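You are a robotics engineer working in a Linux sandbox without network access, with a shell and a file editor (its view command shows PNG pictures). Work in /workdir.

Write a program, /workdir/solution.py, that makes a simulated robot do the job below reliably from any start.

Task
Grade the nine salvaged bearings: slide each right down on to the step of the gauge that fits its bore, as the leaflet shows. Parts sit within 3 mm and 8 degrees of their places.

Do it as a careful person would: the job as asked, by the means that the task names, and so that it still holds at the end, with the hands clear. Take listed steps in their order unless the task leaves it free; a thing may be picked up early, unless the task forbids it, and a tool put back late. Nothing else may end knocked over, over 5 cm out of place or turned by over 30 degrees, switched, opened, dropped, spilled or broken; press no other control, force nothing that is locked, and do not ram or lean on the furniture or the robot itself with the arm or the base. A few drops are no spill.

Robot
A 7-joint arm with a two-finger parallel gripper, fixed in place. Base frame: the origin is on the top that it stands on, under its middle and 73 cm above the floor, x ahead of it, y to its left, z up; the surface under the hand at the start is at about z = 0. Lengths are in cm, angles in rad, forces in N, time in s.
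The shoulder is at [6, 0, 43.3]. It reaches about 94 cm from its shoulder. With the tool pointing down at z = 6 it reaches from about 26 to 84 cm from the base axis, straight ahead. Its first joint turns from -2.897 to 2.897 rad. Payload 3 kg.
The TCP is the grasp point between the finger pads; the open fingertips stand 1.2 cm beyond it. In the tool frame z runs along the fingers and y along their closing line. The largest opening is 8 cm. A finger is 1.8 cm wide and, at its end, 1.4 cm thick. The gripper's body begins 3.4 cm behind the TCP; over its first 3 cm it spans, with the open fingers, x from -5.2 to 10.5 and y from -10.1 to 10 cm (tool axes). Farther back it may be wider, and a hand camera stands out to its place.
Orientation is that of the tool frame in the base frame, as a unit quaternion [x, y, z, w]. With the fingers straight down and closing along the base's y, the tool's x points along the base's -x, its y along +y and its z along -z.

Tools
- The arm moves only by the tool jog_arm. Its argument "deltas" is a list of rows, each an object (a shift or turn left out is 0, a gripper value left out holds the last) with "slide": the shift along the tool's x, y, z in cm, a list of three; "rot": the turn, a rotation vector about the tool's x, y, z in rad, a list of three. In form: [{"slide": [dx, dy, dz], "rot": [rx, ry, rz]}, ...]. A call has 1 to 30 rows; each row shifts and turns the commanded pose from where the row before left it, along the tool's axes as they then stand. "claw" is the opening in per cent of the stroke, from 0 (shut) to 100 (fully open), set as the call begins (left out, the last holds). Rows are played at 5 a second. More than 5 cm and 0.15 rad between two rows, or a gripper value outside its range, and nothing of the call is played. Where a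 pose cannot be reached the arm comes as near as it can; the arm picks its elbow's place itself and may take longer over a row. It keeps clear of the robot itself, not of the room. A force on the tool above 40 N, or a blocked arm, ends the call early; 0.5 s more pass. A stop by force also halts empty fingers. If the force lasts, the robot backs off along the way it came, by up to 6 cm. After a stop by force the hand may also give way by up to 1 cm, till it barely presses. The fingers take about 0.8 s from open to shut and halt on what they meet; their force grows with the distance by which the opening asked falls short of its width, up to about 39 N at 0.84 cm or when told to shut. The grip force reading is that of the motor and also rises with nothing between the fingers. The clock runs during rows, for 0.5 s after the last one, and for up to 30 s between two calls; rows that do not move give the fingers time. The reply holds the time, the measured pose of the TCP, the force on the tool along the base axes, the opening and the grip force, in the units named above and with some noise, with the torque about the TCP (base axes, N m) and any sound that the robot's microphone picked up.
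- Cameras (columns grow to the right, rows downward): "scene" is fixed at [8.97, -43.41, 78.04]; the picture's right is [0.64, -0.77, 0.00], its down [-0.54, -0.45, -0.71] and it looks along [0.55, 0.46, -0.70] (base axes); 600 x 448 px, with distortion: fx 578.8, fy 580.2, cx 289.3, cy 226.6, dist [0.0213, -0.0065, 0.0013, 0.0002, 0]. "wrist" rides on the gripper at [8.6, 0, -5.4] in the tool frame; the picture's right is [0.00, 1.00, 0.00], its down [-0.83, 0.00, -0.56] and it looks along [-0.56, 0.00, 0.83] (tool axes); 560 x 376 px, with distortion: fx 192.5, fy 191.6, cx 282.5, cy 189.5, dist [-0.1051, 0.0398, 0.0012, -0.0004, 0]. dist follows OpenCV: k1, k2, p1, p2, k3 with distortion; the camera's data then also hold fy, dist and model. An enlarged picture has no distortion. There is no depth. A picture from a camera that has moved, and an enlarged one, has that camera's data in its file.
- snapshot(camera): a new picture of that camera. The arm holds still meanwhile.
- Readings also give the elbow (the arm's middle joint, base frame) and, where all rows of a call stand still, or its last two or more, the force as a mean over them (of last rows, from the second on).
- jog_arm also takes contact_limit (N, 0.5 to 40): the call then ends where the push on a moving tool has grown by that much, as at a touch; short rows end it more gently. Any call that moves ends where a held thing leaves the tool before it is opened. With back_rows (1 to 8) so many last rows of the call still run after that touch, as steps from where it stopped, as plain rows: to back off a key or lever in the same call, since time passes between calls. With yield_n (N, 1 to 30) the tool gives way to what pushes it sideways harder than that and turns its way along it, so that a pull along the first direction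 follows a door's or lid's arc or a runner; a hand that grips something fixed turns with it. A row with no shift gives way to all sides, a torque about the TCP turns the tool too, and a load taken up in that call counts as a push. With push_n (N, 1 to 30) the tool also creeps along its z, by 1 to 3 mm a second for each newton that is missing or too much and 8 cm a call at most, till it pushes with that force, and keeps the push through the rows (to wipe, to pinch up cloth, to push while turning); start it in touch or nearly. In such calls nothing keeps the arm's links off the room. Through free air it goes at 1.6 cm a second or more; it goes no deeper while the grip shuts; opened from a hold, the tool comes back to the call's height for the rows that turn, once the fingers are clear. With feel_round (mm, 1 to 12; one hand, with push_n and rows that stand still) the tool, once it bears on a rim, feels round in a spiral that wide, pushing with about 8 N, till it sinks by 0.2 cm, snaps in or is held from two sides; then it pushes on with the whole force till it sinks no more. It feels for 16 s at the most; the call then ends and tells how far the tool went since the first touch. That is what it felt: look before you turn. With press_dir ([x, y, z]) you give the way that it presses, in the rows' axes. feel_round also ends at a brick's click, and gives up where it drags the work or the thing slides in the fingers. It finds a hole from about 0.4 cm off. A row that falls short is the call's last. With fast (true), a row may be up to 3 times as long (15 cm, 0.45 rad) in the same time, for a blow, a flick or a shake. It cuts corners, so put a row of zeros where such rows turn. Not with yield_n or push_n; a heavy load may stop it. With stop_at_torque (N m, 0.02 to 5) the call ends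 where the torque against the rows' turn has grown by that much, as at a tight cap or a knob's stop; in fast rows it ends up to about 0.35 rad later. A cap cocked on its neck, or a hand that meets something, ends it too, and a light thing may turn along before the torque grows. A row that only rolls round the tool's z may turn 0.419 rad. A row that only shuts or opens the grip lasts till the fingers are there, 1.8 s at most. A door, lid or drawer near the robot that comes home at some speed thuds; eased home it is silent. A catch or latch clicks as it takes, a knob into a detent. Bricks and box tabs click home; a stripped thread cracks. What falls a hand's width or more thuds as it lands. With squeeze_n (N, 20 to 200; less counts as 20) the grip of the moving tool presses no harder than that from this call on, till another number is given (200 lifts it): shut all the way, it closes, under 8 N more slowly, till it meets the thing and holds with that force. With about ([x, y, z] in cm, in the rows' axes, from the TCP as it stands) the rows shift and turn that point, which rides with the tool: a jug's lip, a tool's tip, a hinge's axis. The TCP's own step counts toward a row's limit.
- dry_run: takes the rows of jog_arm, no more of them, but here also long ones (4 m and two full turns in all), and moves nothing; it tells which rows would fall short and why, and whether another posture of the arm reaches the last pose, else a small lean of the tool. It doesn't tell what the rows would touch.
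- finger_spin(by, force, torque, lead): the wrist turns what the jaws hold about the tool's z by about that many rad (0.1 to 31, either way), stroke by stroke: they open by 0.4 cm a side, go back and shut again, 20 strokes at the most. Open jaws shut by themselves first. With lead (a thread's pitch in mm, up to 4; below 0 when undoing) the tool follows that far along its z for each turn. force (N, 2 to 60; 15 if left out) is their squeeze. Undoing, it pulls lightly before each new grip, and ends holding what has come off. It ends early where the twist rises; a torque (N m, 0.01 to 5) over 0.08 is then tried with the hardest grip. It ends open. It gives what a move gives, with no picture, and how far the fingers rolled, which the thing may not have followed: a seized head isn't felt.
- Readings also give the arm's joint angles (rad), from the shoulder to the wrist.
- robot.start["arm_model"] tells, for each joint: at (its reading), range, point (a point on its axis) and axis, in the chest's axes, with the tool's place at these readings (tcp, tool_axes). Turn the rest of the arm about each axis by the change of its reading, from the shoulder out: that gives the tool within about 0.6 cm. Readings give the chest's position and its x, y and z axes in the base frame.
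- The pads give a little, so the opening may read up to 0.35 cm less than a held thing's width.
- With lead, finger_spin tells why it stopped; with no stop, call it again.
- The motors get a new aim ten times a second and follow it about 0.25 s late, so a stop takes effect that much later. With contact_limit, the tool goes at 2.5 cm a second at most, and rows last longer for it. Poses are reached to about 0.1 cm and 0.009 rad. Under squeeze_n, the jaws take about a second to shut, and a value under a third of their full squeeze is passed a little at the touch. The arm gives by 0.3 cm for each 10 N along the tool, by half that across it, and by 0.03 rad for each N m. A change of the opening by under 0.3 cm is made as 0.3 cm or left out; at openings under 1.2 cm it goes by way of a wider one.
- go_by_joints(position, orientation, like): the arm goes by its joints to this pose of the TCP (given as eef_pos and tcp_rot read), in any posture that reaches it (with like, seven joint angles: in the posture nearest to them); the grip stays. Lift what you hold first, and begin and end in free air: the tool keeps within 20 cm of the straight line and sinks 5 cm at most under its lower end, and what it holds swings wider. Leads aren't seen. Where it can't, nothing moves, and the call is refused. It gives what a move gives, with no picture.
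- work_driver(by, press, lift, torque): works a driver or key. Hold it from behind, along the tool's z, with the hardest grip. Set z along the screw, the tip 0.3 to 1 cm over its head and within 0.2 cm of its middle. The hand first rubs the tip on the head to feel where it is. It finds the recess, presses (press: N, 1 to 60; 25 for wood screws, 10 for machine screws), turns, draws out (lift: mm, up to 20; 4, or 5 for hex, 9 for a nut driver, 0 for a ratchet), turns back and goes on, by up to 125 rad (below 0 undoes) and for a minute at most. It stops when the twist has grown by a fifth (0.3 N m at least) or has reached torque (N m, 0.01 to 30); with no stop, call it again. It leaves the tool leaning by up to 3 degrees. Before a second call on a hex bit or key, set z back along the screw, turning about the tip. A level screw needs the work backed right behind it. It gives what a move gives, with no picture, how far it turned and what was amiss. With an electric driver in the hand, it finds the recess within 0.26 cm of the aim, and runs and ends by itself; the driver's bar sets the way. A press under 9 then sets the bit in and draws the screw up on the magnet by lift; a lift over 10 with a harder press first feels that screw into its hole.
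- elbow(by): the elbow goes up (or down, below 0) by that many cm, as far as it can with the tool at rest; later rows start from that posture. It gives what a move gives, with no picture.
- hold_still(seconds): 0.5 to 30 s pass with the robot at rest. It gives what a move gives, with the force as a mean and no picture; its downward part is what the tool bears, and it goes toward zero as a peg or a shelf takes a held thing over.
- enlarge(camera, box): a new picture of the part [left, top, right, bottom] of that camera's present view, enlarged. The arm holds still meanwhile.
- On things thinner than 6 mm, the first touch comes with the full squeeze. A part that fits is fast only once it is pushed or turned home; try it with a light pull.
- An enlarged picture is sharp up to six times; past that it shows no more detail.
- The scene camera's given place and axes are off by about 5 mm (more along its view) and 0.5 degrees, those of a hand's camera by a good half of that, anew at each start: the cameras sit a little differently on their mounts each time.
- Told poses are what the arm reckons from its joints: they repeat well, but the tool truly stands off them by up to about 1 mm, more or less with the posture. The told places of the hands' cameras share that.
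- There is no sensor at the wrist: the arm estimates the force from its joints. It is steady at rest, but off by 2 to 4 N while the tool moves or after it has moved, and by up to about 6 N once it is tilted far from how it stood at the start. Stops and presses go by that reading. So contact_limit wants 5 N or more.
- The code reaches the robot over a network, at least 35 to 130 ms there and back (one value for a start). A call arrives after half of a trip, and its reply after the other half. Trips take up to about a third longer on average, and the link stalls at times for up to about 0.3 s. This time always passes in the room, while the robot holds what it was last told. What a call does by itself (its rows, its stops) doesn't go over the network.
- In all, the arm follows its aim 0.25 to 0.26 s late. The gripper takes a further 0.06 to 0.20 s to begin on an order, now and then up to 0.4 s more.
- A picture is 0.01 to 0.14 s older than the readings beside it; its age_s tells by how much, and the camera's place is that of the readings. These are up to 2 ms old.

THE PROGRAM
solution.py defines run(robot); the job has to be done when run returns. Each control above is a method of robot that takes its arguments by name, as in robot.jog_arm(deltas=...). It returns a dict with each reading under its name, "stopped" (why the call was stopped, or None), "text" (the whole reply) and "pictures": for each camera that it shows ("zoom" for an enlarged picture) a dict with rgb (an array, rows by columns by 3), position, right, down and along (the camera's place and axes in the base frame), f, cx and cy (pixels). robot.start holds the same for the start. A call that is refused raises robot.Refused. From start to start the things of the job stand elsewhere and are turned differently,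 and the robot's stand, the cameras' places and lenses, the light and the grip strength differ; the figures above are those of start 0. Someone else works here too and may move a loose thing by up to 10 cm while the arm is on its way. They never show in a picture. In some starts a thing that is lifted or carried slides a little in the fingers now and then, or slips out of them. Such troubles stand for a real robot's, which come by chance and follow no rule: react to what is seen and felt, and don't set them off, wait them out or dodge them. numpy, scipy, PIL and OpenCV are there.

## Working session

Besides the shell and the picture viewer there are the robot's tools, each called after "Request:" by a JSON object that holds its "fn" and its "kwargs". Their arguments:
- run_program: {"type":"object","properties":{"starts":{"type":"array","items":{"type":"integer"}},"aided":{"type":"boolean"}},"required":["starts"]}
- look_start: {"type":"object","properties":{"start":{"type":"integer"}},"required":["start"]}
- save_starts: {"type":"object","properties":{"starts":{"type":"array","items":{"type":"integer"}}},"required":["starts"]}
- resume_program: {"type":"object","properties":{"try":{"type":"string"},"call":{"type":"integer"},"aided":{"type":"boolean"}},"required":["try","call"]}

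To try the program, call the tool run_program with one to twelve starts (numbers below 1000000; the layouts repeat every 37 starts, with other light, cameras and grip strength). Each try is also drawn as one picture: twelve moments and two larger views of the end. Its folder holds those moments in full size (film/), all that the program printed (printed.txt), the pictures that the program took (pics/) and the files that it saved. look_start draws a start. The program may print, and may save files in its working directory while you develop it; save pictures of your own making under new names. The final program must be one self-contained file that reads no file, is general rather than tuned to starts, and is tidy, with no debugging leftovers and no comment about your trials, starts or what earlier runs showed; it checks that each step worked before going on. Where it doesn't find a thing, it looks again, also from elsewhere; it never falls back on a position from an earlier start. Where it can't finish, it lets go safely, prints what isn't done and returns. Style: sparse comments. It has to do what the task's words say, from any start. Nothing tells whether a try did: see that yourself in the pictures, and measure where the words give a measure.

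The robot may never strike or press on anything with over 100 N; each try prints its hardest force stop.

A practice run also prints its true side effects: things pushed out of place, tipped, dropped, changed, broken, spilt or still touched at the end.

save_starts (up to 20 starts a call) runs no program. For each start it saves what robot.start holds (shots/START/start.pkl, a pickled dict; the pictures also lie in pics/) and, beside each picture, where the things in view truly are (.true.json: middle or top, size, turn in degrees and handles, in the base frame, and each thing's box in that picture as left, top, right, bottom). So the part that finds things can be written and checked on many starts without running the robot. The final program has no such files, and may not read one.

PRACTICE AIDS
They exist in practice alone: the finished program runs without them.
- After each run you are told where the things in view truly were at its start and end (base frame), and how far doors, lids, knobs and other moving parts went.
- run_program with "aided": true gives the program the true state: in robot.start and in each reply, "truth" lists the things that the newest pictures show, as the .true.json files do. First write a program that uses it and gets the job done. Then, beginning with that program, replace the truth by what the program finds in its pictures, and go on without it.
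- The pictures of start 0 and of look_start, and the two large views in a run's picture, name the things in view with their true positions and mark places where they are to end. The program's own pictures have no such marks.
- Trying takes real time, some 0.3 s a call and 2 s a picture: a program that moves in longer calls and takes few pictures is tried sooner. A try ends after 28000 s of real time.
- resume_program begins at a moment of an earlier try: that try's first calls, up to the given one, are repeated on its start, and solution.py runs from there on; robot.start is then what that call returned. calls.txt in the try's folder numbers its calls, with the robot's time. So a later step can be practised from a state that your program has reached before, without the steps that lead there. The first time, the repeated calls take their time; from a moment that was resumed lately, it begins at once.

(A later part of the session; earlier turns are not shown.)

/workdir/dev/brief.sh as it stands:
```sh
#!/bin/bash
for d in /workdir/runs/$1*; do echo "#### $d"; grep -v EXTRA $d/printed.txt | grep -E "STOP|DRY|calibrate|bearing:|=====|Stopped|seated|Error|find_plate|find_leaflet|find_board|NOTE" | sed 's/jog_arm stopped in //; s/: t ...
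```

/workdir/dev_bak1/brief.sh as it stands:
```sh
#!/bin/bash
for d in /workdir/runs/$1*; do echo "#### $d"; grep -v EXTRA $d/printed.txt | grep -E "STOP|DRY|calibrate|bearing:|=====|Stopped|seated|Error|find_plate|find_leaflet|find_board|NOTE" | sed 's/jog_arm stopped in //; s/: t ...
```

Request:
{"fn": "run_program", "kwargs": {"starts": [1,2,5,6,7,8,10,11,12,13,15,16], "aided": true}}

```text
start 1: the program ran to its end; ended at 658 s after 304 calls; force stops 0; side effects: none; picture: runs/015_start1/film.png
truly, at the start (base frame, cm): large black bearing middle [78.9, 17.3, 1.9], turned -77.0 degrees; medium red bearing middle [84.4, -2.8, 1.8], turned 21.0 degrees; small blue bearing middle [36.1, -10.3, 1.3], turned -169.0 degrees; large red bearing middle [28.3, -1.3, 2.0], turned -158.0 degrees; medium blue bearing middle [39.6, 10.1, 1.8], turned -23.0 degrees; small black bearing middle [76.7, 6.3, 1.7], turned 149.0 degrees; large blue bearing middle [75.3, -5.1, 1.9], turned 36.0 degrees; medium black bearing middle [29.6, 19.9, 1.6], turned -169.0 degrees; small red bearing middle [38.8, 1.3, 1.6], turned -155.0 degrees; bearing gauge middle [58.0, 6.5, 5.3], turned 0.0 degrees; bearing board middle [58.0, 5.0, 0.6], turned 0.0 degrees
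truly, at the end (base frame, cm): large black bearing middle [49.5, 7.0, 4.3], turned -77.0 degrees; medium red bearing middle [49.5, 7.0, 6.2], turned -144.0 degrees; small blue bearing middle [49.5, 7.0, 8.0], turned -78.0 degrees; large red bearing middle [58.0, 7.0, 4.4], turned -68.0 degrees; medium blue bearing middle [58.0, 7.0, 6.4], turned -23.0 degrees; small black bearing middle [76.7, 6.3, 1.7], turned 149.0 degrees; large blue bearing middle [66.5, 7.0, 4.3], turned 6.0 degrees; medium black bearing middle [66.5, 7.0, 6.3], turned -46.0 degrees; small red bearing middle [66.5, 6.9, 7.9], turned 160.0 degrees; leaflet middle [57.8, 34.7, 13.3], turned 2.0 degrees; bearing gauge middle [58.0, 6.5, 5.3], turned 0.0 degrees; bearing board middle [58.0, 5.0, 0.6], turned 0.0 degrees

start 2: the program ran to its end; ended at 426 s after 210 calls; force stops 0; side effects: none; picture: runs/015_start2/film.png
truly, at the start (base frame, cm): large black bearing middle [82.0, 18.0, 1.9], turned 0.0 degrees; medium red bearing middle [86.7, 7.3, 1.8], turned -108.0 degrees; small blue bearing middle [41.6, -2.8, 1.7], turned -88.0 degrees; large red bearing middle [30.0, 16.1, 1.4], turned 76.0 degrees; medium blue bearing middle [41.5, 19.9, 1.8], turned 17.0 degrees; small black bearing middle [81.0, 9.0, 1.7], turned 0.0 degrees; large blue bearing middle [78.3, -5.2, 1.7], turned -138.0 degrees; medium black bearing middle [30.7, 24.0, 0.6], turned -143.0 degrees; small red bearing middle [38.1, 5.2, 1.6], turned 36.0 degrees; leaflet middle [69.7, 38.2, 13.3], turned -5.0 degrees
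truly, at the end (base frame, cm): large black bearing middle [54.5, 12.0, 4.3], turned 149.0 degrees; medium red bearing middle [54.5, 12.0, 6.2], turned 87.0 degrees; small blue bearing middle [54.5, 12.0, 8.0], turned -73.0 degrees; large red bearing middle [63.0, 12.0, 4.4], turned 150.0 degrees; medium blue bearing middle [63.0, 12.0, 6.4], turned 16.0 degrees; small black bearing middle [63.0, 12.0, 8.2], turned -105.0 degrees; large blue bearing middle [71.5, 12.0, 4.3], turned -150.0 degrees; medium black bearing middle [71.5, 11.9, 6.3], turned 157.0 degrees; small red bearing middle [71.5, 11.9, 7.9], turned 6.0 degrees; bearing gauge middle [63.0, 11.5, 5.3], turned 0.0 degrees; bearing board middle [63.0, 10.0, 0.6], turned 0.0 degrees; leaflet middle [69.7, 38.2, 13.3], turned -5.0 degrees

start 5: the program ran to its end; ended at 462 s after 236 calls; force stops 0; side effects: none; picture: runs/015_start5/film.png
truly, at the start (base frame, cm): large black bearing middle [77.0, 15.4, 1.9], turned -4.0 degrees; medium red bearing middle [85.6, 2.1, 1.8], turned -56.0 degrees; small blue bearing middle [43.1, -8.5, 1.7], turned 26.0 degrees; large red bearing middle [36.1, -1.7, 2.0], turned -166.0 degrees; medium blue bearing middle [38.7, 17.9, 1.8], turned 80.0 degrees; small black bearing middle [79.4, 6.4, 1.7], turned 175.0 degrees; large blue bearing middle [74.0, -8.7, 1.9], turned 96.0 degrees; medium black bearing middle [31.1, 17.5, 1.8], turned -86.0 degrees; small red bearing middle [41.7, 8.0, 1.6], turned 2.0 degrees; leaflet middle [65.5, 35.2, 13.3], turned 7.0 degrees
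truly, at the end (base frame, cm): large black bearing middle [49.5, 7.0, 4.3], turned -77.0 degrees; medium red bearing middle [49.5, 7.0, 6.2], turned 139.0 degrees; small blue bearing middle [49.5, 7.0, 8.0], turned 56.0 degrees; large red bearing middle [58.0, 7.0, 4.4], turned -76.0 degrees; medium blue bearing middle [58.0, 7.0, 6.4], turned 72.0 degrees; small black bearing middle [58.0, 7.0, 8.2], turned -95.0 degrees; large blue bearing middle [66.5, 7.0, 4.3], turned 81.0 degrees; medium black bearing middle [66.5, 6.9, 6.3], turned -117.0 degrees; small red bearing middle [66.5, 7.0, 7.9], turned -132.0 degrees; bearing gauge middle [58.0, 6.5, 5.3], turned 0.0 degrees; bearing board middle [58.0, 5.0, 0.6], turned 0.0 degrees; leaflet middle [65.5, 35.2, 13.3], turned 7.0 degrees

start 6: the program ran to its end; ended at 403 s after 206 calls; force stops 0; side effects: none; picture: runs/015_start6/film.png
truly, at the start (base frame, cm): large black bearing middle [67.2, -41.7, 1.9], turned -45.0 degrees; medium red bearing middle [71.9, -49.7, 1.8], turned 92.0 degrees; small blue bearing middle [25.7, -21.9, 1.7], turned -109.0 degrees; large red bearing middle [29.7, -15.6, 2.0], turned -45.0 degrees; medium blue bearing middle [41.0, -11.9, 1.8], turned -134.0 degrees; small black bearing middle [60.9, -48.3, 1.7], turned -66.0 degrees; large blue bearing middle [55.9, -58.5, 1.9], turned -166.0 degrees; medium black bearing middle [33.7, -6.9, 1.8], turned -145.0 degrees; small red bearing middle [36.6, -23.3, 1.6], turned -94.0 degrees; bearing gauge middle [49.1, -32.9, 5.3], turned -45.0 degrees; bearing board middle [48.1, -33.9, 0.6], turned -45.0 degrees; leaflet middle [73.5, -18.9, 13.3], turned -42.0 degrees
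truly, at the end (base frame, cm): large black bearing middle [43.5, -26.5, 4.3], turned -120.0 degrees; medium red bearing middle [43.5, -26.5, 6.2], turned -58.0 degrees; small blue bearing middle [43.5, -26.5, 8.0], turned -93.0 degrees; large red bearing middle [49.5, -32.5, 4.4], turned 31.0 degrees; medium blue bearing middle [49.5, -32.5, 6.4], turned -135.0 degrees; small black bearing middle [49.5, -32.5, 8.2], turned 24.0 degrees; large blue bearing middle [55.5, -38.5, 4.3], turned 135.0 degrees; medium black bearing middle [55.5, -38.5, 6.3], turned -130.0 degrees; small red bearing middle [55.5, -38.5, 7.9], turned 162.0 degrees; bearing gauge middle [49.2, -32.9, 5.3], turned -45.0 degrees; bearing board middle [48.1, -33.9, 0.6], turned -45.0 degrees; leaflet middle [73.5, -18.9, 13.3], turned -42.0 degrees

start 7: the program ran to its end; ended at 458 s after 221 calls; force stops 0; side effects: none; picture: runs/015_start7/film.png
truly, at the start (base frame, cm): large black bearing middle [43.6, 67.0, 1.9], turned 90.0 degrees; medium red bearing middle [56.6, 62.9, 1.8], turned 45.0 degrees; small blue bearing middle [31.1, 25.5, 1.7], turned 45.0 degrees; large red bearing middle [22.8, 26.2, 2.0], turned 130.0 degrees; medium blue bearing middle [21.8, 36.3, 1.8], turned 95.0 degrees; small black bearing middle [53.7, 57.1, 1.7], turned -7.0 degrees; large blue bearing middle [54.9, 47.9, 1.9], turned 66.0 degrees; medium black bearing middle [2.7, 31.3, 0.6], turned -138.0 degrees; small red bearing middle [25.5, 31.8, 1.6], turned 45.0 degrees; leaflet middle [15.9, 65.7, 13.3], turned 48.0 degrees; bearing gauge middle [36.4, 45.6, 5.3], turned 45.0 degrees; bearing board middle [37.5, 44.5, 0.6], turned 45.0 degrees
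truly, at the end (base frame, cm): large black bearing middle [30.0, 40.0, 4.3], turned -1.0 degrees; medium red bearing middle [30.1, 40.0, 6.2], turned -120.0 degrees; small blue bearing middle [30.1, 40.0, 8.0], turned 60.0 degrees; large red bearing middle [36.1, 46.0, 4.4], turned 119.0 degrees; medium blue bearing middle [36.1, 46.0, 6.4], turned 80.0 degrees; small black bearing middle [36.1, 46.0, 8.2], turned 98.0 degrees; large blue bearing middle [42.1, 52.0, 4.3], turned 97.0 degrees; medium black bearing middle [42.1, 52.0, 6.3], turned 177.0 degrees; small red bearing middle [42.1, 52.0, 7.9], turned 45.0 degrees; bearing gauge middle [36.4, 45.6, 5.3], turned 45.0 degrees; bearing board middle [37.5, 44.5, 0.6], turned 45.0 degrees; leaflet middle [15.9, 65.7, 13.3], turned 48.0 degrees

start 8: the program ran to its end; ended at 404 s after 207 calls; force stops 0; side effects: none; picture: runs/015_start8/film.png
truly, at the start (base frame, cm): large black bearing middle [76.9, 12.6, 1.9], turned -108.0 degrees; medium red bearing middle [79.5, -6.5, 1.8], turned -136.0 degrees; small blue bearing middle [31.1, -13.1, 1.7], turned 177.0 degrees; large red bearing middle [24.2, -5.5, 2.0], turned 36.0 degrees; medium blue bearing middle [32.8, 13.1, 1.8], turned 111.0 degrees; small black bearing middle [73.2, 1.2, 1.7], turned -73.0 degrees; large blue bearing middle [68.4, -15.2, 1.7], turned 134.0 degrees; medium black bearing middle [21.8, 8.4, 1.4], turned -123.0 degrees; small red bearing middle [32.9, 1.0, 1.6], turned 40.0 degrees; leaflet middle [53.6, 30.6, 13.3], turned 2.0 degrees
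truly, at the end (base frame, cm): large black bearing middle [44.5, 2.0, 4.3], turned -108.0 degrees; medium red bearing middle [44.5, 2.0, 6.2], turned 134.0 degrees; small blue bearing middle [44.5, 2.0, 8.0], turned -152.0 degrees; large red bearing middle [53.0, 2.0, 4.4], turned 141.0 degrees; medium blue bearing middle [53.0, 2.0, 6.4], turned 51.0 degrees; small black bearing middle [53.0, 2.0, 8.2], turned -73.0 degrees; large blue bearing middle [61.5, 2.0, 4.3], turned 42.0 degrees; medium black bearing middle [61.5, 2.0, 6.3], turned 173.0 degrees; small red bearing middle [61.5, 2.0, 7.9], turned 40.0 degrees; bearing gauge middle [53.0, 1.5, 5.3], turned 0.0 degrees; bearing board middle [53.0, 0.0, 0.6], turned 0.0 degrees; leaflet middle [53.6, 30.6, 13.3], turned 2.0 degrees

start 10: the program ran to its end; ended at 403 s after 204 calls; force stops 0; side effects: none; picture: runs/015_start10/film.png
truly, at the start (base frame, cm): large black bearing middle [81.4, 13.8, 1.9], turned 89.0 degrees; medium red bearing middle [85.5, 1.7, 1.8], turned -116.0 degrees; small blue bearing middle [38.2, -5.5, 1.7], turned -123.0 degrees; large red bearing middle [24.5, 11.2, 0.8], turned 174.0 degrees; medium blue bearing middle [39.5, 13.5, 1.8], turned 0.0 degrees; small black bearing middle [75.4, -0.7, 1.7], turned -147.0 degrees; large blue bearing middle [79.7, -8.4, 1.9], turned 107.0 degrees; medium black bearing middle [32.3, 15.9, 1.8], turned 118.0 degrees; small red bearing middle [33.8, 2.1, 1.6], turned -56.0 degrees; bearing gauge middle [58.0, 6.5, 5.3], turned 0.0 degrees; bearing board middle [58.0, 5.0, 0.6], turned 0.0 degrees; leaflet middle [60.5, 36.8, 13.3], turned 14.0 degrees
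truly, at the end (base frame, cm): large black bearing middle [49.5, 7.0, 4.3], turned 58.0 degrees; medium red bearing middle [49.5, 7.0, 6.2], turned 79.0 degrees; small blue bearing middle [49.5, 7.0, 8.0], turned -93.0 degrees; large red bearing middle [58.0, 7.0, 4.4], turned -141.0 degrees; medium blue bearing middle [58.0, 7.0, 6.4], turned -75.0 degrees; small black bearing middle [58.0, 7.0, 8.2], turned -148.0 degrees; large blue bearing middle [66.5, 7.0, 4.3], turned 47.0 degrees; medium black bearing middle [66.5, 7.0, 6.3], turned 88.0 degrees; small red bearing middle [66.5, 7.0, 7.9], turned -56.0 degrees; bearing gauge middle [58.0, 6.5, 5.3], turned 0.0 degrees; bearing board middle [58.0, 5.0, 0.6], turned 0.0 degrees; leaflet middle [60.5, 36.8, 13.3], turned 14.0 degrees

start 11: the program ran to its end; ended at 402 s after 222 calls; force stops 0; side effects: none; picture: runs/015_start11/film.png
truly, at the start (base frame, cm): large black bearing middle [63.4, -37.1, 1.9], turned -94.0 degrees; medium red bearing middle [67.7, -46.4, 1.8], turned -86.0 degrees; small blue bearing middle [18.1, -22.9, 1.7], turned -146.0 degrees; large red bearing middle [28.7, -6.9, 2.0], turned 99.0 degrees; medium blue bearing middle [37.5, -11.3, 1.8], turned -45.0 degrees; small black bearing middle [56.6, -43.8, 1.7], turned -45.0 degrees; large blue bearing middle [55.6, -52.6, 1.9], turned 12.0 degrees; medium black bearing middle [29.7, 2.3, 0.6], turned -53.0 degrees; small red bearing middle [31.7, -14.1, 1.6], turned -134.0 degrees; bearing gauge middle [45.6, -29.3, 5.3], turned -45.0 degrees; bearing board middle [44.5, -30.4, 0.6], turned -45.0 degrees; leaflet middle [66.8, -9.0, 13.3], turned -57.0 degrees
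truly, at the end (base frame, cm): large black bearing middle [40.0, -23.0, 4.3], turned -138.0 degrees; medium red bearing middle [40.0, -23.0, 6.2], turned 159.0 degrees; small blue bearing middle [40.0, -23.0, 8.0], turned -116.0 degrees; large red bearing middle [46.0, -29.0, 4.4], turned 129.0 degrees; medium blue bearing middle [46.0, -29.0, 6.4], turned -30.0 degrees; small black bearing middle [46.0, -29.0, 8.2], turned -30.0 degrees; large blue bearing middle [52.0, -35.0, 4.3], turned -49.0 degrees; medium black bearing middle [52.0, -35.0, 6.3], turned -83.0 degrees; small red bearing middle [52.0, -35.0, 7.9], turned -150.0 degrees; bearing gauge middle [45.6, -29.3, 5.3], turned -45.0 degrees; bearing board middle [44.5, -30.4, 0.6], turned -45.0 degrees; leaflet middle [66.8, -9.0, 13.3], turned -57.0 degrees

start 12: the program ran to its end; ended at 1238 s after 378 calls; force stops 0; side effects: none; picture: runs/015_start12/film.png
truly, at the start (base frame, cm): large black bearing middle [70.6, 11.1, 1.9], turned -155.0 degrees; medium red bearing middle [79.1, 1.9, 1.8], turned -119.0 degrees; small blue bearing middle [33.3, -12.7, 1.7], turned 101.0 degrees; large red bearing middle [25.1, -7.1, 2.0], turned 58.0 degrees; medium blue bearing middle [34.5, 8.5, 1.8], turned 0.0 degrees; small black bearing middle [69.8, -1.0, 1.7], turned -165.0 degrees; large blue bearing middle [72.9, -14.2, 1.9], turned 165.0 degrees; medium black bearing middle [23.3, 9.6, 1.8], turned -132.0 degrees; small red bearing middle [37.6, 2.9, 1.6], turned 98.0 degrees; bearing gauge middle [53.0, 1.5, 5.3], turned 0.0 degrees
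truly, at the end (base frame, cm): large black bearing middle [44.5, 2.0, 4.3], turned -140.0 degrees; medium red bearing middle [44.5, 2.0, 6.2], turned 151.0 degrees; small blue bearing middle [44.5, 2.0, 8.0], turned 130.0 degrees; large red bearing middle [53.0, 2.0, 4.4], turned 59.0 degrees; medium blue bearing middle [53.0, 2.0, 6.4], turned -14.0 degrees; small black bearing middle [69.8, -1.0, 1.7], turned -165.0 degrees; large blue bearing middle [61.5, 2.0, 4.3], turned -104.0 degrees; medium black bearing middle [61.5, 2.0, 6.3], turned -171.0 degrees; small red bearing middle [61.5, 2.0, 7.9], turned -59.0 degrees; leaflet middle [55.1, 29.0, 13.3], turned 3.0 degrees; bearing gauge middle [53.0, 1.5, 5.3], turned 0.0 degrees; bearing board middle [53.0, 0.0, 0.6], turned 0.0 degrees

start 13: the program ran to its end; ended at 432 s after 211 calls; force stops 0; side effects: none; picture: runs/015_start13/film.png
truly, at the start (base frame, cm): large black bearing middle [75.6, 21.2, 1.9], turned 138.0 degrees; medium red bearing middle [81.7, 7.1, 1.8], turned -66.0 degrees; small blue bearing middle [34.4, -5.7, 1.2], turned 40.0 degrees; large red bearing middle [32.8, 13.4, 2.0], turned 118.0 degrees; medium blue bearing middle [41.8, 21.3, 1.8], turned -155.0 degrees; small black bearing middle [79.3, 13.3, 1.7], turned -71.0 degrees; large blue bearing middle [75.9, -5.2, 1.7], turned -93.0 degrees; medium black bearing middle [24.7, 16.6, 0.6], turned 74.0 degrees; small red bearing middle [37.5, 3.4, 1.6], turned 86.0 degrees; leaflet middle [58.3, 39.7, 13.3], turned -9.0 degrees
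truly, at the end (base frame, cm): large black bearing middle [49.5, 12.0, 4.3], turned -26.0 degrees; medium red bearing middle [49.5, 12.0, 6.2], turned -157.0 degrees; small blue bearing middle [49.5, 12.0, 8.0], turned 141.0 degrees; large red bearing middle [58.0, 12.0, 4.4], turned 178.0 degrees; medium blue bearing middle [58.0, 12.0, 6.4], turned 175.0 degrees; small black bearing middle [58.0, 12.0, 8.2], turned 117.0 degrees; large blue bearing middle [66.5, 12.0, 4.3], turned -123.0 degrees; medium black bearing middle [66.5, 12.0, 6.3], turned 75.0 degrees; small red bearing middle [66.5, 12.0, 7.9], turned 112.0 degrees; bearing gauge middle [58.0, 11.5, 5.3], turned 0.0 degrees; bearing board middle [58.0, 10.0, 0.6], turned 0.0 degrees; leaflet middle [58.3, 39.7, 13.3], turned -9.0 degrees

start 15: the program ran to its end; ended at 486 s after 241 calls; force stops 0; side effects: none; picture: runs/015_start15/film.png
truly, at the start (base frame, cm): large black bearing middle [79.0, 13.3, 1.9], turned 146.0 degrees; medium red bearing middle [89.4, 4.9, 1.4], turned 33.0 degrees; small blue bearing middle [39.2, -6.5, 1.7], turned 60.0 degrees; large red bearing middle [25.4, -1.8, 1.4], turned -176.0 degrees; medium blue bearing middle [39.1, 16.5, 1.8], turned 21.0 degrees; small black bearing middle [76.0, 4.0, 1.7], turned 0.0 degrees; large blue bearing middle [73.2, -4.2, 1.9], turned -146.0 degrees; medium black bearing middle [32.7, 17.6, 1.8], turned -92.0 degrees; small red bearing middle [34.5, 9.3, 1.6], turned -30.0 degrees
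truly, at the end (base frame, cm): large black bearing middle [49.5, 7.0, 4.3], turned 118.0 degrees; medium red bearing middle [49.5, 7.0, 6.2], turned -57.0 degrees; small blue bearing middle [49.5, 7.0, 8.0], turned 90.0 degrees; large red bearing middle [58.0, 6.9, 4.4], turned -86.0 degrees; medium blue bearing middle [58.0, 7.0, 6.4], turned -9.0 degrees; small black bearing middle [58.0, 7.0, 8.2], turned 75.0 degrees; large blue bearing middle [66.5, 7.0, 4.3], turned -116.0 degrees; medium black bearing middle [66.5, 7.0, 6.3], turned -107.0 degrees; small red bearing middle [66.5, 7.0, 7.9], turned -30.0 degrees; bearing gauge middle [58.0, 6.5, 5.3], turned 0.0 degrees; bearing board middle [58.0, 5.0, 0.6], turned 0.0 degrees; leaflet middle [63.3, 34.3, 13.3], turned 7.0 degrees

start 16: the program ran to its end; ended at 515 s after 297 calls; force stops 0; side effects: none; picture: runs/015_start16/film.png
truly, at the start (base frame, cm): large black bearing middle [61.8, -40.7, 1.9], turned 55.0 degrees; medium red bearing middle [62.9, -49.5, 1.8], turned -45.0 degrees; small blue bearing middle [26.9, -23.1, 1.7], turned -65.0 degrees; large red bearing middle [28.8, -12.9, 2.0], turned -46.0 degrees; medium blue bearing middle [37.8, -6.6, 1.8], turned 33.0 degrees; small black bearing middle [52.5, -44.6, 1.7], turned 136.0 degrees; large blue bearing middle [50.6, -54.1, 1.9], turned 109.0 degrees; medium black bearing middle [26.1, -1.0, 0.6], turned 121.0 degrees; small red bearing middle [31.3, -20.6, 1.6], turned 66.0 degrees; bearing board middle [44.5, -30.4, 0.6], turned -45.0 degrees; bearing gauge middle [45.6, -29.3, 5.3], turned -45.0 degrees
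truly, at the end (base frame, cm): large black bearing middle [40.0, -23.0, 4.3], turned -144.0 degrees; medium red bearing middle [40.0, -23.0, 6.2], turned 86.0 degrees; small blue bearing middle [40.0, -23.0, 8.0], turned -64.0 degrees; large red bearing middle [46.0, -29.0, 4.4], turned -91.0 degrees; medium blue bearing middle [46.0, -29.0, 6.4], turned 33.0 degrees; small black bearing middle [46.0, -29.0, 8.2], turned 151.0 degrees; large blue bearing middle [52.0, -35.0, 4.3], turned 180.0 degrees; medium black bearing middle [52.0, -35.0, 6.3], turned 91.0 degrees; small red bearing middle [52.0, -35.0, 7.9], turned 81.0 degrees; bearing gauge middle [45.6, -29.3, 5.3], turned -45.0 degrees; bearing board middle [44.6, -30.4, 0.6], turned -45.0 degrees; leaflet middle [62.7, -4.9, 13.3], turned -52.0 degrees
```

```bash
/workdir/dev/brief.sh 015 | grep -v "True \["
```

```text
#### /workdir/runs/015_start1
  [  17 3.1] find_plate: ('#None', ('ERR', ([ 0.75,  0.12, -0.57])), 0.74)
  [  22 1.2] find_plate: ('#None', ('ERR', ([ 0.12, -0.38,  0.  ])), 0.78)
  [  43 1.4] find_plate: ('#1', ('ERR', ([0.25, 0.  , 0.  ])), 0.7)
  [  60 0.5] find_leaflet: (('ERR', ([-0.3 ,  0.8 , -0.75])), 0.54)
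  [ 138 0.1] calibrate: (([ 0.07, -0.2 , -0.38]), ([ 0.61, -3.53,  0.68]), ('ERR', ([ 0.02, -0.05, -0.01])), ([0.08, 0.1 , 0.08, 0.1 , 0.05, 0.04]))
  [ 142 0.5] find_leaflet: (('ERR', ([0.08, 0.05, 0.27])), 0.63)
  [ 145 0.5] find_board: (('ERR', ([ 0.09, -0.11, -0.12])), 0.83)
small black bearing: it is not where it was seen
small black bearing: no clear way for the arm
small black bearing: no clear way for the arm
small black bearing: no clear way for the arm
small black bearing: no clear way for the arm
small black bearing: no clear way for the arm
  [1147 93.1] grade: ======== small black False [76.7, 6.3, 1.7]
    STOP row 7 [66.54, 6.91, 10.44] [-2.7, -0.1, -3.8] 2.27
    STOP row 7 [66.51, 6.94, 10.46] [-3.1, 0.0, -3.1] 2.27
    STOP row 6 [66.56, 6.96, 10.5] [-2.6, -0.6, -3.7] 2.27
small black bearing: no clear way for the arm
small black bearing: no clear way for the arm
small black bearing: no clear way for the arm
small black bearing: no clear way for the arm
small black bearing: no clear way for the arm
small black bearing: no clear way for the arm
  [1339 48.3] grade: ======== small black False [76.7, 6.3, 1.7]
Not seated: small black
#### /workdir/runs/015_start10
  [   6 1.4] find_plate: ('#None', ('ERR', ([-0.25, -1.  ,  0.57])), 0.83)
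  [  13 1.2] find_plate: ('#None', ('ERR', ([-0.5 , -0.25, -0.57])), 0.63)
  [  31 1.6] find_plate: ('#1', ('ERR', ([-0.12, -0.25, -0.57])), 0.68)
  [  53 0.5] find_leaflet: (('ERR', ([ 0.17, -0.22, -0.6 ])), 0.53)
  [ 122 0.1] calibrate: (([ 0.14, -0.11,  0.3 ]), ([-0.24,  2.1 , -0.36]), ('ERR', ([-0.04,  0.01, -0.38])), ([0.11, 0.12, 0.13, 0.11, 0.13, 0.18]))
  [ 125 0.5] find_leaflet: (('ERR', ([-0.08,  0.28, -0.6 ])), 0.56)
  [ 128 0.5] find_board: (('ERR', ([-0.29,  0.01, -0.26])), 0.88)
All nine bearings are seated.
#### /workdir/runs/015_start11
  [   7 2.8] find_plate: ('#None', ('ERR', ([  0.27,  -0.7 , 179.27])), 0.84)
  [  11 1.1] find_plate: ('#None', ('ERR', ([ -0.35,   0.05, 179.84])), 0.72)
  [  24 1.6] find_plate: ('#1', ('ERR', ([ -0.23,  -0.07, 179.84])), 0.68)
  [  45 0.5] find_leaflet: (('ERR', ([ 0.13, -0.01, -0.54])), 0.58)
  [ 122 0.1] calibrate: (([0.16, 0.2 , 0.05]), ([ 1.83, -1.22,  0.28]), ('ERR', ([-0.03, -0.03, -0.11])), ([0.15, 0.13, 0.06, 0.07, 0.09, 0.09]))
  [ 126 0.5] find_leaflet: (('ERR', ([ 0.13,  0.11, -0.54])), 0.58)
  [ 129 0.5] find_board: (('ERR', ([-0.06,  0.01,  0.01])), 0.83)
    STOP row 6 [52.13, -35.15, 10.57] [1.9, 1.7, 2.0] 2.28
All nine bearings are seated.
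#### /workdir/runs/015_start12
  [  11 2.3] find_plate: ('#None', ('ERR', ([ 0.  , -0.38, -0.57])), 0.68)
  [  20 1.3] find_plate: ('#None', ('ERR', ([ 0.  , -0.38, -0.57])), 0.78)
  [  42 1.6] find_plate: ('#1', ('ERR', ([ 0.25, -0.12,  0.  ])), 0.66)
  [  63 0.5] find_leaflet: (('ERR', ([0.02, 0.  , 0.64])), 0.63)
  [ 140 0.1] calibrate: (([-0.03, -0.08,  0.13]), ([ 4.08, -0.92,  0.13]), ('ERR', ([-0.01, -0.06, -0.18])), ([0.11, 0.07, 0.09, 0.09, 0.1 , 0.08]))
  [ 142 0.5] find_leaflet: (('ERR', ([-0.6 ,  0.38, -2.43])), 0.55)
  [ 145 0.5] find_board: (('ERR', ([-0.19, -0.13, -0.18])), 0.79)
    STOP row 3: the held thing left the tool; the commanded pose is now the measured one [34.48, 8.39, 9.01] [-1.3, -0.1, 0.6] 0.4
medium blue bearing: it slipped out of the fingers
    STOP row 5: the held thing left the tool; the commanded pose is now the measured one [23.31, 9.6, 10.66] [-1.3, 1.4, -2.8] 0.0
medium black bearing: it slipped out of the fingers
small black bearing: no clear way for the arm
small black bearing: no clear way for the arm
small black bearing: no clear way for the arm
small black bearing: no clear way for the arm
small black bearing: no clear way for the arm
small black bearing: no clear way for the arm
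  [1250 126.5] grade: ======== small black False [69.8, -1.0, 1.7]
small red bearing: no clear way for the arm
small red bearing: no clear way for the arm
small red bearing: no clear way for the arm
small red bearing: no clear way for the arm
small black bearing: no clear way for the arm
small black bearing: no clear way for the arm
small black bearing: no clear way for the arm
small black bearing: no clear way for the arm
small black bearing: no clear way for the arm
small black bearing: no clear way for the arm
  [2099 225.9] grade: ======== small black False [69.8, -1.0, 1.7]
Not seated: small black
#### /workdir/runs/015_start13
  [   8 3.1] find_plate: ('#None', ([59.75, 10.88,  0.  ]), 0.8)
  [  10 1.4] find_plate: ('#None', ([57.5 , 11.88,  0.  ]), 0.5)
  [  23 1.6] find_plate: ('#1', ('ERR', ([0.12, 0.12, 0.  ])), 0.72)
  [  43 0.6] find_leaflet: (('ERR', ([ 0.08,  0.3 , -0.43])), 0.63)
  [ 127 0.1] calibrate: (([-0.07,  0.03, -0.26]), ([ 1.72,  1.43, -0.39]), ('ERR', ([ 0.03,  0.02, -0.06])), ([0.07, 0.09, 0.05, 0.03, 0.09, 0.08]))
  [ 131 0.5] find_leaflet: (('ERR', ([ 0.08,  0.17, -0.09])), 0.61)
  [ 134 0.6] find_board: (('ERR', ([-0.03,  0.08, -0.06])), 0.82)
All nine bearings are seated.
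#### /workdir/runs/015_start15
  [   8 1.5] find_plate: ('#None', ([58.  ,  6.75,  0.  ]), 0.69)
  [  16 1.3] find_plate: ('#None', ([57.38,  5.25, -0.57]), 0.81)
  [  32 1.3] find_plate: ('#1', ('ERR', ([-0.12, -0.25,  0.  ])), 0.66)
  [  52 0.5] find_leaflet: (('ERR', ([ 0.33, -0.3 ,  1.29])), 0.59)
  [ 134 0.1] calibrate: (([-0.  , -0.17,  0.13]), ([-3.81,  3.59, -0.83]), ('ERR', ([-0.03, -0.04, -0.07])), ([0.13, 0.14, 0.06, 0.13, 0.17, 0.13]))
  [ 137 0.5] find_leaflet: (('ERR', ([-0.42,  0.58, -1.77])), 0.48)
  [ 139 0.6] find_board: (('ERR', ([-0.03, -0.1 , -0.07])), 0.9)
    STOP row 1: the held thing left the tool; the commanded pose is now the measured one [79.05, 13.27, 5.01] [-1.4, 2.1, -0.3] 0.0
large black bearing: it slipped out of the fingers
large black bearing: the fingers did not close on it
All nine bearings are seated.
#### /workdir/runs/015_start16
  [   6 2.7] find_plate: ('#None', ('ERR', ([ -0.73,  -1.82, 179.84])), 0.78)
  [  10 1.5] find_plate: ('#None', ('ERR', ([ -1.1 ,  -1.2 , 179.84])), 0.69)
  [  22 1.5] find_plate: ('#1', ('ERR', ([  0.02,   0.05, 179.58])), 0.68)
  [  40 0.6] find_leaflet: (('ERR', ([0.28, 0.08, 0.68])), 0.68)
  [ 118 0.1] calibrate: (([-0.19, -0.17, -0.3 ]), ([-5.12,  4.6 , -1.01]), ('ERR', ([ 0.02, -0.05, -0.05])), ([0.15, 0.09, 0.07, 0.17, 0.13, 0.14]))
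  [ 120 0.5] find_leaflet: (('ERR', ([0.31, 0.15, 0.9 ])), 0.66)
  [ 123 0.6] find_board: (('ERR', ([ 0.06, -0.02,  0.07])), 0.87)
    STOP row 4: the held thing left the tool; the commanded pose is now the measured one [50.51, -54.2, 9.34] [1.1, -0.1, -2.9] 2.81
large blue bearing: it slipped out of the fingers
    STOP row 6 [52.01, -34.99, 7.21] [-0.6, 0.9, 1.7] 4.9
    STOP row 5: the held thing left the tool; the commanded pose is now the measured one [62.87, -49.57, 10.73] [0.7, 1.9, -1.2] 0.0
medium red bearing: it slipped out of the fingers
    STOP row 5: the held thing left the tool; the commanded pose is now the measured one [26.88, -23.08, 9.63] [-0.1, 0.7, 0.9] 0.0
small blue bearing: it slipped out of the fingers
    STOP row 4: the held thing left the tool; the commanded pose is now the measured one [26.88, -23.04, 9.23] [-0.1, -0.5, 2.2] 0.0
small blue bearing: it slipped out of the fingers
    STOP row 6 [51.86, -34.89, 10.31] [-0.3, 0.9, 2.2] 2.28
    STOP row 7 [51.86, -34.88, 10.27] [-1.1, 1.7, 2.4] 2.28
    STOP row 7 [51.88, -34.9, 10.31] [0.0, 1.3, 1.4] 2.28
All nine bearings are seated.
#### /workdir/runs/015_start2
  [  15 3.0] find_plate: ('#None', ([63.75,  9.88,  0.  ]), 0.79)
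  [  23 1.4] find_plate: ('#None', ([62.  , 12.  ,  0.57]), 0.63)
  [  44 1.3] find_plate: ('#1', ('ERR', ([-0.38,  0.12,  0.  ])), 0.66)
  [  65 0.5] find_leaflet: (('ERR', ([-0.45,  0.42, -0.34])), 0.63)
  [ 146 0.1] calibrate: (([-0.09,  0.24,  0.04]), ([-4.13, -3.68,  0.72]), ('ERR', ([-0.07, -0.02,  0.12])), ([0.07, 0.09, 0.11, 0.09, 0.09, 0.12]))
  [ 149 0.5] find_leaflet: (('ERR', ([-0.33,  0.42, -1.36])), 0.69)
  [ 153 0.6] find_board: (('ERR', ([-0.07, -0.15,  0.12])), 0.88)
All nine bearings are seated.
#### /workdir/runs/015_start5
  [   6 1.5] find_plate: ('#None', ([58.5 ,  6.12,  0.  ]), 0.75)
  [  13 1.3] find_plate: ('#None', ([57.38,  6.75,  0.  ]), 0.55)
  [  29 1.3] find_plate: ('#1', ('ERR', ([-0.12,  0.  ,  0.57])), 0.7)
  [  44 0.5] find_leaflet: (('ERR', ([-0.53,  0.25, -1.43])), 0.54)
  [ 124 0.1] calibrate: (([0.03, 0.26, 0.16]), ([ 1.69, -0.01, -0.06]), ('ERR', ([-0.08, -0.01,  0.1 ])), ([0.13, 0.1 , 0.07, 0.07, 0.07, 0.09]))
  [ 128 0.6] find_leaflet: (('ERR', ([-0.53,  0.63, -1.54])), 0.5)
  [ 131 0.6] find_board: (('ERR', ([-0.02, -0.08,  0.1 ])), 0.82)
    STOP row 4: the held thing left the tool; the commanded pose is now the measured one [77.0, 15.36, 9.03] [-1.6, 0.4, -0.7] 0.0
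large black bearing: it slipped out of the fingers
    STOP row 13 [49.3, 6.93, 7.26] [-1.2, -0.2, 1.7] 4.07
    STOP row 4: the held thing left the tool; the commanded pose is now the measured one [38.67, 17.97, 10.7] [-1.0, 0.2, 1.6] 1.66
medium blue bearing: it slipped out of the fingers
All nine bearings are seated.
#### /workdir/runs/015_start6
  [  14 3.0] find_plate: ('#None', ('ERR', ([ -0.35,   0.52, 179.84])), 0.62)
  [  22 1.3] find_plate: ('#None', ('ERR', ([ -0.35,   0.15, 179.58])), 0.72)
  [  44 1.4] find_plate: ('#1', ('ERR', ([  0.02,   0.15, 179.58])), 0.69)
  [  62 0.6] find_leaflet: (('ERR', ([ 0.01,  0.33, -0.8 ])), 0.69)
  [ 140 0.1] calibrate: (([-0.18,  0.13, -0.23]), ([-0.32,  0.05, -0.3 ]), ('ERR', ([-0.  , -0.01, -0.27])), ([0.09, 0.07, 0.07, 0.07, 0.06, 0.08]))
  [ 143 0.5] find_leaflet: (('ERR', ([ 0.13,  0.58, -2.51])), 0.53)
  [ 146 0.5] find_board: (('ERR', ([-0.13, -0.01, -0.27])), 0.77)
    STOP row 13 [43.42, -26.52, 5.19] [-1.8, -0.9, 1.2] 5.4
All nine bearings are seated.
#### /workdir/runs/015_start7
  [   9 3.6] find_plate: ('#None', ('ERR', ([-0.77, -1.1 , -0.16])), 0.57)
  [  13 1.6] find_plate: ('#None', ('ERR', ([-0.77, -0.1 , -0.16])), 0.71)
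  [  29 1.6] find_plate: ('#1', ('ERR', ([ 0.23, -0.23,  0.16])), 0.66)
  [  50 0.6] find_leaflet: (('ERR', ([ 0.25, -0.21,  0.11])), 0.63)
  [ 130 0.1] calibrate: (([0.03, 0.02, 0.5 ]), ([-1.11,  1.48, -0.38]), ('ERR', ([-0.02, -0.07,  0.05])), ([0.09, 0.08, 0.02, 0.04, 0.11, 0.09]))
  [ 133 0.5] find_leaflet: (('ERR', ([-0.13,  0.04,  0.11])), 0.68)
  [ 135 0.6] find_board: (('ERR', ([ 0.07, -0.03,  0.17])), 0.85)
large red bearing: the fingers did not close on it
All nine bearings are seated.
#### /workdir/runs/015_start8
  [  19 3.4] find_plate: ('#None', ([53.25,  1.38,  0.  ]), 0.7)
  [  24 1.1] find_plate: ('#None', ([52.38,  2.25,  0.  ]), 0.64)
  [  45 1.5] find_plate: ('#1', ('ERR', ([-0.5 ,  0.12,  0.57])), 0.73)
  [  63 0.5] find_leaflet: (('ERR', ([-0.76,  0.42, -0.06])), 0.45)
  [ 147 0.1] calibrate: (([-0.06,  0.25,  0.26]), ([-4.44,  0.01,  0.24]), ('ERR', ([-0.03,  0.04,  0.24])), ([0.08, 0.11, 0.15, 0.11, 0.11, 0.14]))
  [ 150 0.5] find_leaflet: (('ERR', ([-0.38,  0.17, -0.74])), 0.64)
  [ 153 0.5] find_board: (('ERR', ([0.03, 0.04, 0.24])), 0.78)
All nine bearings are seated.
```

```bash
cd /workdir; ls; ls dev; wc -l dev/p*.py; cat runs/015_start1/printed.txt | grep -v "True \[" | tail -120 | cut -c1-220
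```

```text
dev
dev_bak1
pics
runs
shots
solution.py
start0
survey.py
base.py
brief.sh
build.sh
debug.py
fit2.py
fit3.py
fitmodel.py
kin.py
m005.npy
mont.py
p1_base.py
p2_vision.py
p3_world.py
p4_plan.py
p5_job.py
plotlay.py
probe.py
rl.py
t_coarse.py
t_plan.py
t_radii.py
t_unroll.py
t_view.py
t_why.py
util.py
  131 dev/p1_base.py
  334 dev/p2_vision.py
  218 dev/p3_world.py
  232 dev/p4_plan.py
  346 dev/p5_job.py
   20 dev/plotlay.py
   23 dev/probe.py
 1304 total
  [1094 2.5] find_rings: #64 doubt
        small black 0.54 c [52.65 31.39  0.75] tilt 38.7 ERR [-24.05  25.09  -0.95]/0
small black bearing: no clear way for the arm
  [1108 0.9] go: cost 7.4 opt [-45.  35.   3.] at [56.75 27.55 19.56] q [0.28 0.58 0.08 1.89 0.59 1.04 0.74] plan-q [ 0.    0.   -0.01 -0.   -0.    0.01  0.  ]
  [1111 1.8] find_rings: #65 doubt
  [1115 0.7] go: cost 0.7 opt [15. 35.  3.] at [63.64 22.34 19.56] q [0.3  0.91 0.08 1.26 0.   1.58 0.11] plan-q [-0.05  0.    0.07  0.   -0.05 -0.    0.03]
  [1120 3.0] find_rings: #66 doubt
        small black 0.51 c [62.34 29.5   1.75] tilt 49.0 ERR [-14.36  23.2    0.05]/0
small black bearing: no clear way for the arm
  [1135 0.5] go: cost 5.3 opt [-45.  35.   3.] at [66.35 25.72 19.59] q [0.24 0.81 0.04 1.48 0.53 1.23 0.78] plan-q [ 0.04 -0.   -0.05 -0.    0.04  0.01 -0.02]
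  [1138 2.0] find_rings: #67 doubt
        small black 0.64 c [72.92 29.32  1.96] tilt 59.1 ERR [-3.78 23.02  0.26]/0
small black bearing: no clear way for the arm
  [1147 93.1] grade: ======== small black False [76.7, 6.3, 1.7]
  [1156 2.1] go: cost 1.3 opt [60. 35.  0.] at [38.71  1.22 10.73] q [ 0.34  0.42 -0.11  2.56 -0.69  0.76 -0.16] plan-q [ 0.02 -0.   -0.02  0.    0.   -0.01 -0.  ]
  [1157 0.4] find_rings: #68 doubt
        small red 0.96 c [38.83  1.25  1.6 ] tilt 0.3 ERR [ 0.03 -0.05 -0.  ]/0
  [1168 0.6] find_rings: #69 doubt
        small red 0.93 c [38.79  1.26  9.44] tilt 0.3 ERR [-0.01 -0.04  0.04]/0
  [1168 0.6] measure_held: top [-0.51  0.    0.65] pitch 35.0 roll 0.2 w 2.27
  [1173 0.7] go: cost 0.5 opt [15.  0.] at [70.33  7.95 12.75] q [ 0.16  1.17 -0.03  0.96 -0.04  1.62 -0.11] plan-q [ 0.01 -0.01 -0.02  0.02  0.01 -0.01 -0.  ]
  [1174 0.1] locate_post: #70 post 2 shift [ 0.   -0.01  0.02] score 0.87
  [1178 0.7] find_rings: #71 doubt
        small red 0.95 c [66.58  7.01 10.28] tilt 0.4 ERR [-0.02  0.01 -0.02]/0
  [1178 0.7] measure_held: top [-0.51  0.    0.65] pitch 35.0 roll -0.0 w 2.27
    STOP jog_arm stopped in row 7: the force on the tool changed by as much as was asked; the commanded pos [66.54, 6.91, 10.44] [-2.7, -0.1, -3.8] 2.27
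    EXTRA {'stopped in row 7': "the force on the tool changed by as much as was asked; the commanded pose now lies on the row's line, as far along as the tool got"}
  [1186 0.5] find_rings: #72 doubt
        small red 0.93 c [66.54  6.93  9.24] tilt 1.5 ERR [ 0.04 -0.07  0.04]/1
  [1186 0.6] measure_held: top [-0.5   0.    0.65] pitch 33.6 roll -0.1 w 2.27
  [1189 0.7] find_rings: #73 doubt
        small red 0.93 c [66.47  6.89 11.47] tilt 1.5 ERR [-0.03 -0.01  0.07]/1
  [1189 0.8] measure_held: top [-0.51  0.    0.65] pitch 33.7 roll -0.0 w 2.27
  [1193 0.4] go: cost 0.1 opt [15.  0.] at [70.55  8.03 12.71] q [ 0.16  1.16 -0.03  0.98 -0.04  1.58 -0.11] plan-q [ 0.01 -0.   -0.01  0.01  0.01 -0.   -0.01]
  [1194 0.1] locate_post: #74 post 2 shift [ 0.02 -0.02  0.03] score 0.87
  [1198 0.7] find_rings: #75 doubt
        small red 0.94 c [66.56  6.86 10.22] tilt 0.1 ERR [ 0.06 -0.04  0.02]/0
  [1198 0.7] measure_held: top [-0.51  0.    0.65] pitch 33.6 roll 0.0 w 2.27
    STOP jog_arm stopped in row 7: the force on the tool changed by as much as was asked; the commanded pos [66.51, 6.94, 10.46] [-3.1, 0.0, -3.1] 2.27
    EXTRA {'stopped in row 7': "the force on the tool changed by as much as was asked; the commanded pose now lies on the row's line, as far along as the tool got"}
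  [1208 0.7] find_rings: #76 doubt
        small red 0.95 c [66.56  6.96  9.26] tilt 0.1 ERR [ 0.06 -0.04  0.06]/0
  [1208 0.7] measure_held: top [-0.51  0.    0.65] pitch 33.6 roll 0.1 w 2.27
  [1212 0.7] find_rings: #77 doubt
        small red 0.94 c [66.51  6.87 11.47] tilt 0.2 ERR [ 0.01 -0.03 -0.03]/0
  [1212 0.7] measure_held: top [-0.51  0.    0.65] pitch 33.6 roll -0.0 w 2.27
  [1215 0.3] go: cost 0.1 opt [15.  0.] at [70.53  7.99 12.7 ] q [ 0.16  1.16 -0.03  0.99 -0.04  1.58 -0.11] plan-q [ 0.01 -0.   -0.01  0.01  0.01 -0.   -0.  ]
  [1217 0.1] locate_post: #78 post 2 shift [ 0.02 -0.01  0.02] score 0.88
  [1220 0.6] find_rings: #79 doubt
        small red 0.94 c [66.63  6.98 10.23] tilt 0.3 ERR [ 0.03 -0.02  0.03]/0
  [1220 0.6] measure_held: top [-0.51  0.    0.65] pitch 33.5 roll 0.0 w 2.27
    STOP jog_arm stopped in row 6: the force on the tool changed by as much as was asked; the commanded pos [66.56, 6.96, 10.5] [-2.6, -0.6, -3.7] 2.27
    EXTRA {'stopped in row 6': "the force on the tool changed by as much as was asked; the commanded pose now lies on the row's line, as far along as the tool got"}
  [1229 0.8] find_rings: #80 doubt
        small red 0.93 c [66.64  6.98  9.29] tilt 0.7 ERR [ 0.04 -0.02 -0.01]/1
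  [1229 0.8] measure_held: top [-0.51  0.    0.65] pitch 32.9 roll -0.1 w 2.27
  [1233 0.8] find_rings: #81 doubt
        small red 0.93 c [66.52  6.96 11.53] tilt 0.3 ERR [ 0.02 -0.04  0.03]/0
  [1233 0.8] measure_held: top [-0.51  0.    0.64] pitch 33.0 roll -0.1 w 2.27
  [1237 0.3] go: cost 0.1 opt [15.  0.] at [70.73  8.03 12.71] q [ 0.15  1.16 -0.02  0.98 -0.04  1.58 -0.11] plan-q [ 0.    0.01 -0.01 -0.01  0.01  0.01 -0.01]
  [1238 0.1] locate_post: #82 post 2 shift [ 0.01 -0.01  0.03] score 0.85
  [1242 0.5] find_rings: #83 doubt
        small red 0.94 c [66.51  6.92 10.23] tilt 0.2 ERR [0.01 0.02 0.03]/0
  [1242 0.5] measure_held: top [-0.51  0.    0.65] pitch 32.9 roll -0.1 w 2.27
  [1254 0.7] find_rings: #84 doubt
        small red 0.83 c [66.52  6.92  7.9 ] tilt 0.1 ERR [0.02 0.02 0.  ]/0
  [1259 0.5] go: cost 4.2 opt [90.  5.  3.] at [73.04 25.03 20.12] q [ 0.18  0.83  0.24  1.45 -0.33  0.94 -1.02] plan-q [-0.21  0.02  0.26 -0.01 -0.24  0.02  0.13]
  [1263 2.5] find_rings: #85 doubt
        small black 0.75 c [76.35 31.86  1.45] tilt 14.1 ERR [-0.35 25.56 -0.25]/0
small black bearing: no clear way for the arm
  [1275 0.5] go: cost 6.5 opt [90.  5.  3.] at [76.2  28.04 20.1 ] q [ 0.24  0.98  0.24  1.16 -0.31  1.07 -1.03] plan-q [-0.17  0.02  0.26 -0.01 -0.24  0.02  0.1 ]
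  [1278 1.7] find_rings: #86 doubt
        small black 0.73 c [75.58 31.    1.67] tilt 9.9 ERR [-1.12 24.7  -0.03]/0
small black bearing: no clear way for the arm
  [1289 0.5] go: cost 5.8 opt [90.  5.  3.] at [75.54 27.24 20.07] q [ 0.23  0.95  0.24  1.23 -0.32  1.04 -1.03] plan-q [-0.17  0.02  0.26 -0.01 -0.24  0.03  0.11]
  [1292 1.8] find_rings: #87 doubt
        small black 0.74 c [75.74 31.26  1.57] tilt 6.7 ERR [-0.96 24.96 -0.13]/0
small black bearing: no clear way for the arm
  [1302 0.4] go: cost 6.0 opt [90.  5.  3.] at [75.75 27.53 20.07] q [ 0.23  0.96  0.24  1.2  -0.32  1.06 -1.03] plan-q [-0.17  0.02  0.26 -0.02 -0.24  0.04  0.11]
  [1305 1.9] find_rings: #88 doubt
        small black 0.75 c [75.7  31.14  1.67] tilt 8.2 ERR [-1.   24.84 -0.03]/0
small black bearing: no clear way for the arm
  [1317 0.5] go: cost 5.9 opt [90.  5.  3.] at [75.66 27.44 20.05] q [ 0.23  0.94  0.24  1.23 -0.32  1.03 -1.02] plan-q [-0.17  0.01  0.26  0.   -0.24  0.01  0.11]
  [1320 1.9] find_rings: #89 doubt
        small black 0.75 c [75.74 31.19  1.68] tilt 7.8 ERR [-0.96 24.89 -0.02]/0
small black bearing: no clear way for the arm
  [1332 0.4] go: cost 6.0 opt [90.  5.  3.] at [75.66 27.44 20.05] q [ 0.23  0.94  0.24  1.23 -0.32  1.03 -1.02] plan-q [-0.17  0.01  0.26  0.   -0.24  0.01  0.11]
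  [1335 2.0] find_rings: #90 doubt
        small black 0.73 c [75.74 31.24  1.56] tilt 7.2 ERR [-0.96 24.94 -0.14]/0
small black bearing: no clear way for the arm
  [1339 48.3] grade: ======== small black False [76.7, 6.3, 1.7]
Not seated: small black
                                                                                                    
                                                                                                    
                                                                                                    
                                                                                                    
                                                                                                    
                                                                                                    
                                                                                                    
                                                                                                    
                                                                                                    
                                                                                                    
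                                                                                                    
                                                                                                    
                                                                                                    
                                                                                                    
                                                                                                    
                                                                                                    
                                                                                                    
                                                                                                    
                                                                                                    
                                                                                                    
                                                                                                    
                                                                                                    
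                                                                                                    
                                                                                                    
                                                                                                    
                                                                                                    
                                                                                                    
                                                                                                    
```

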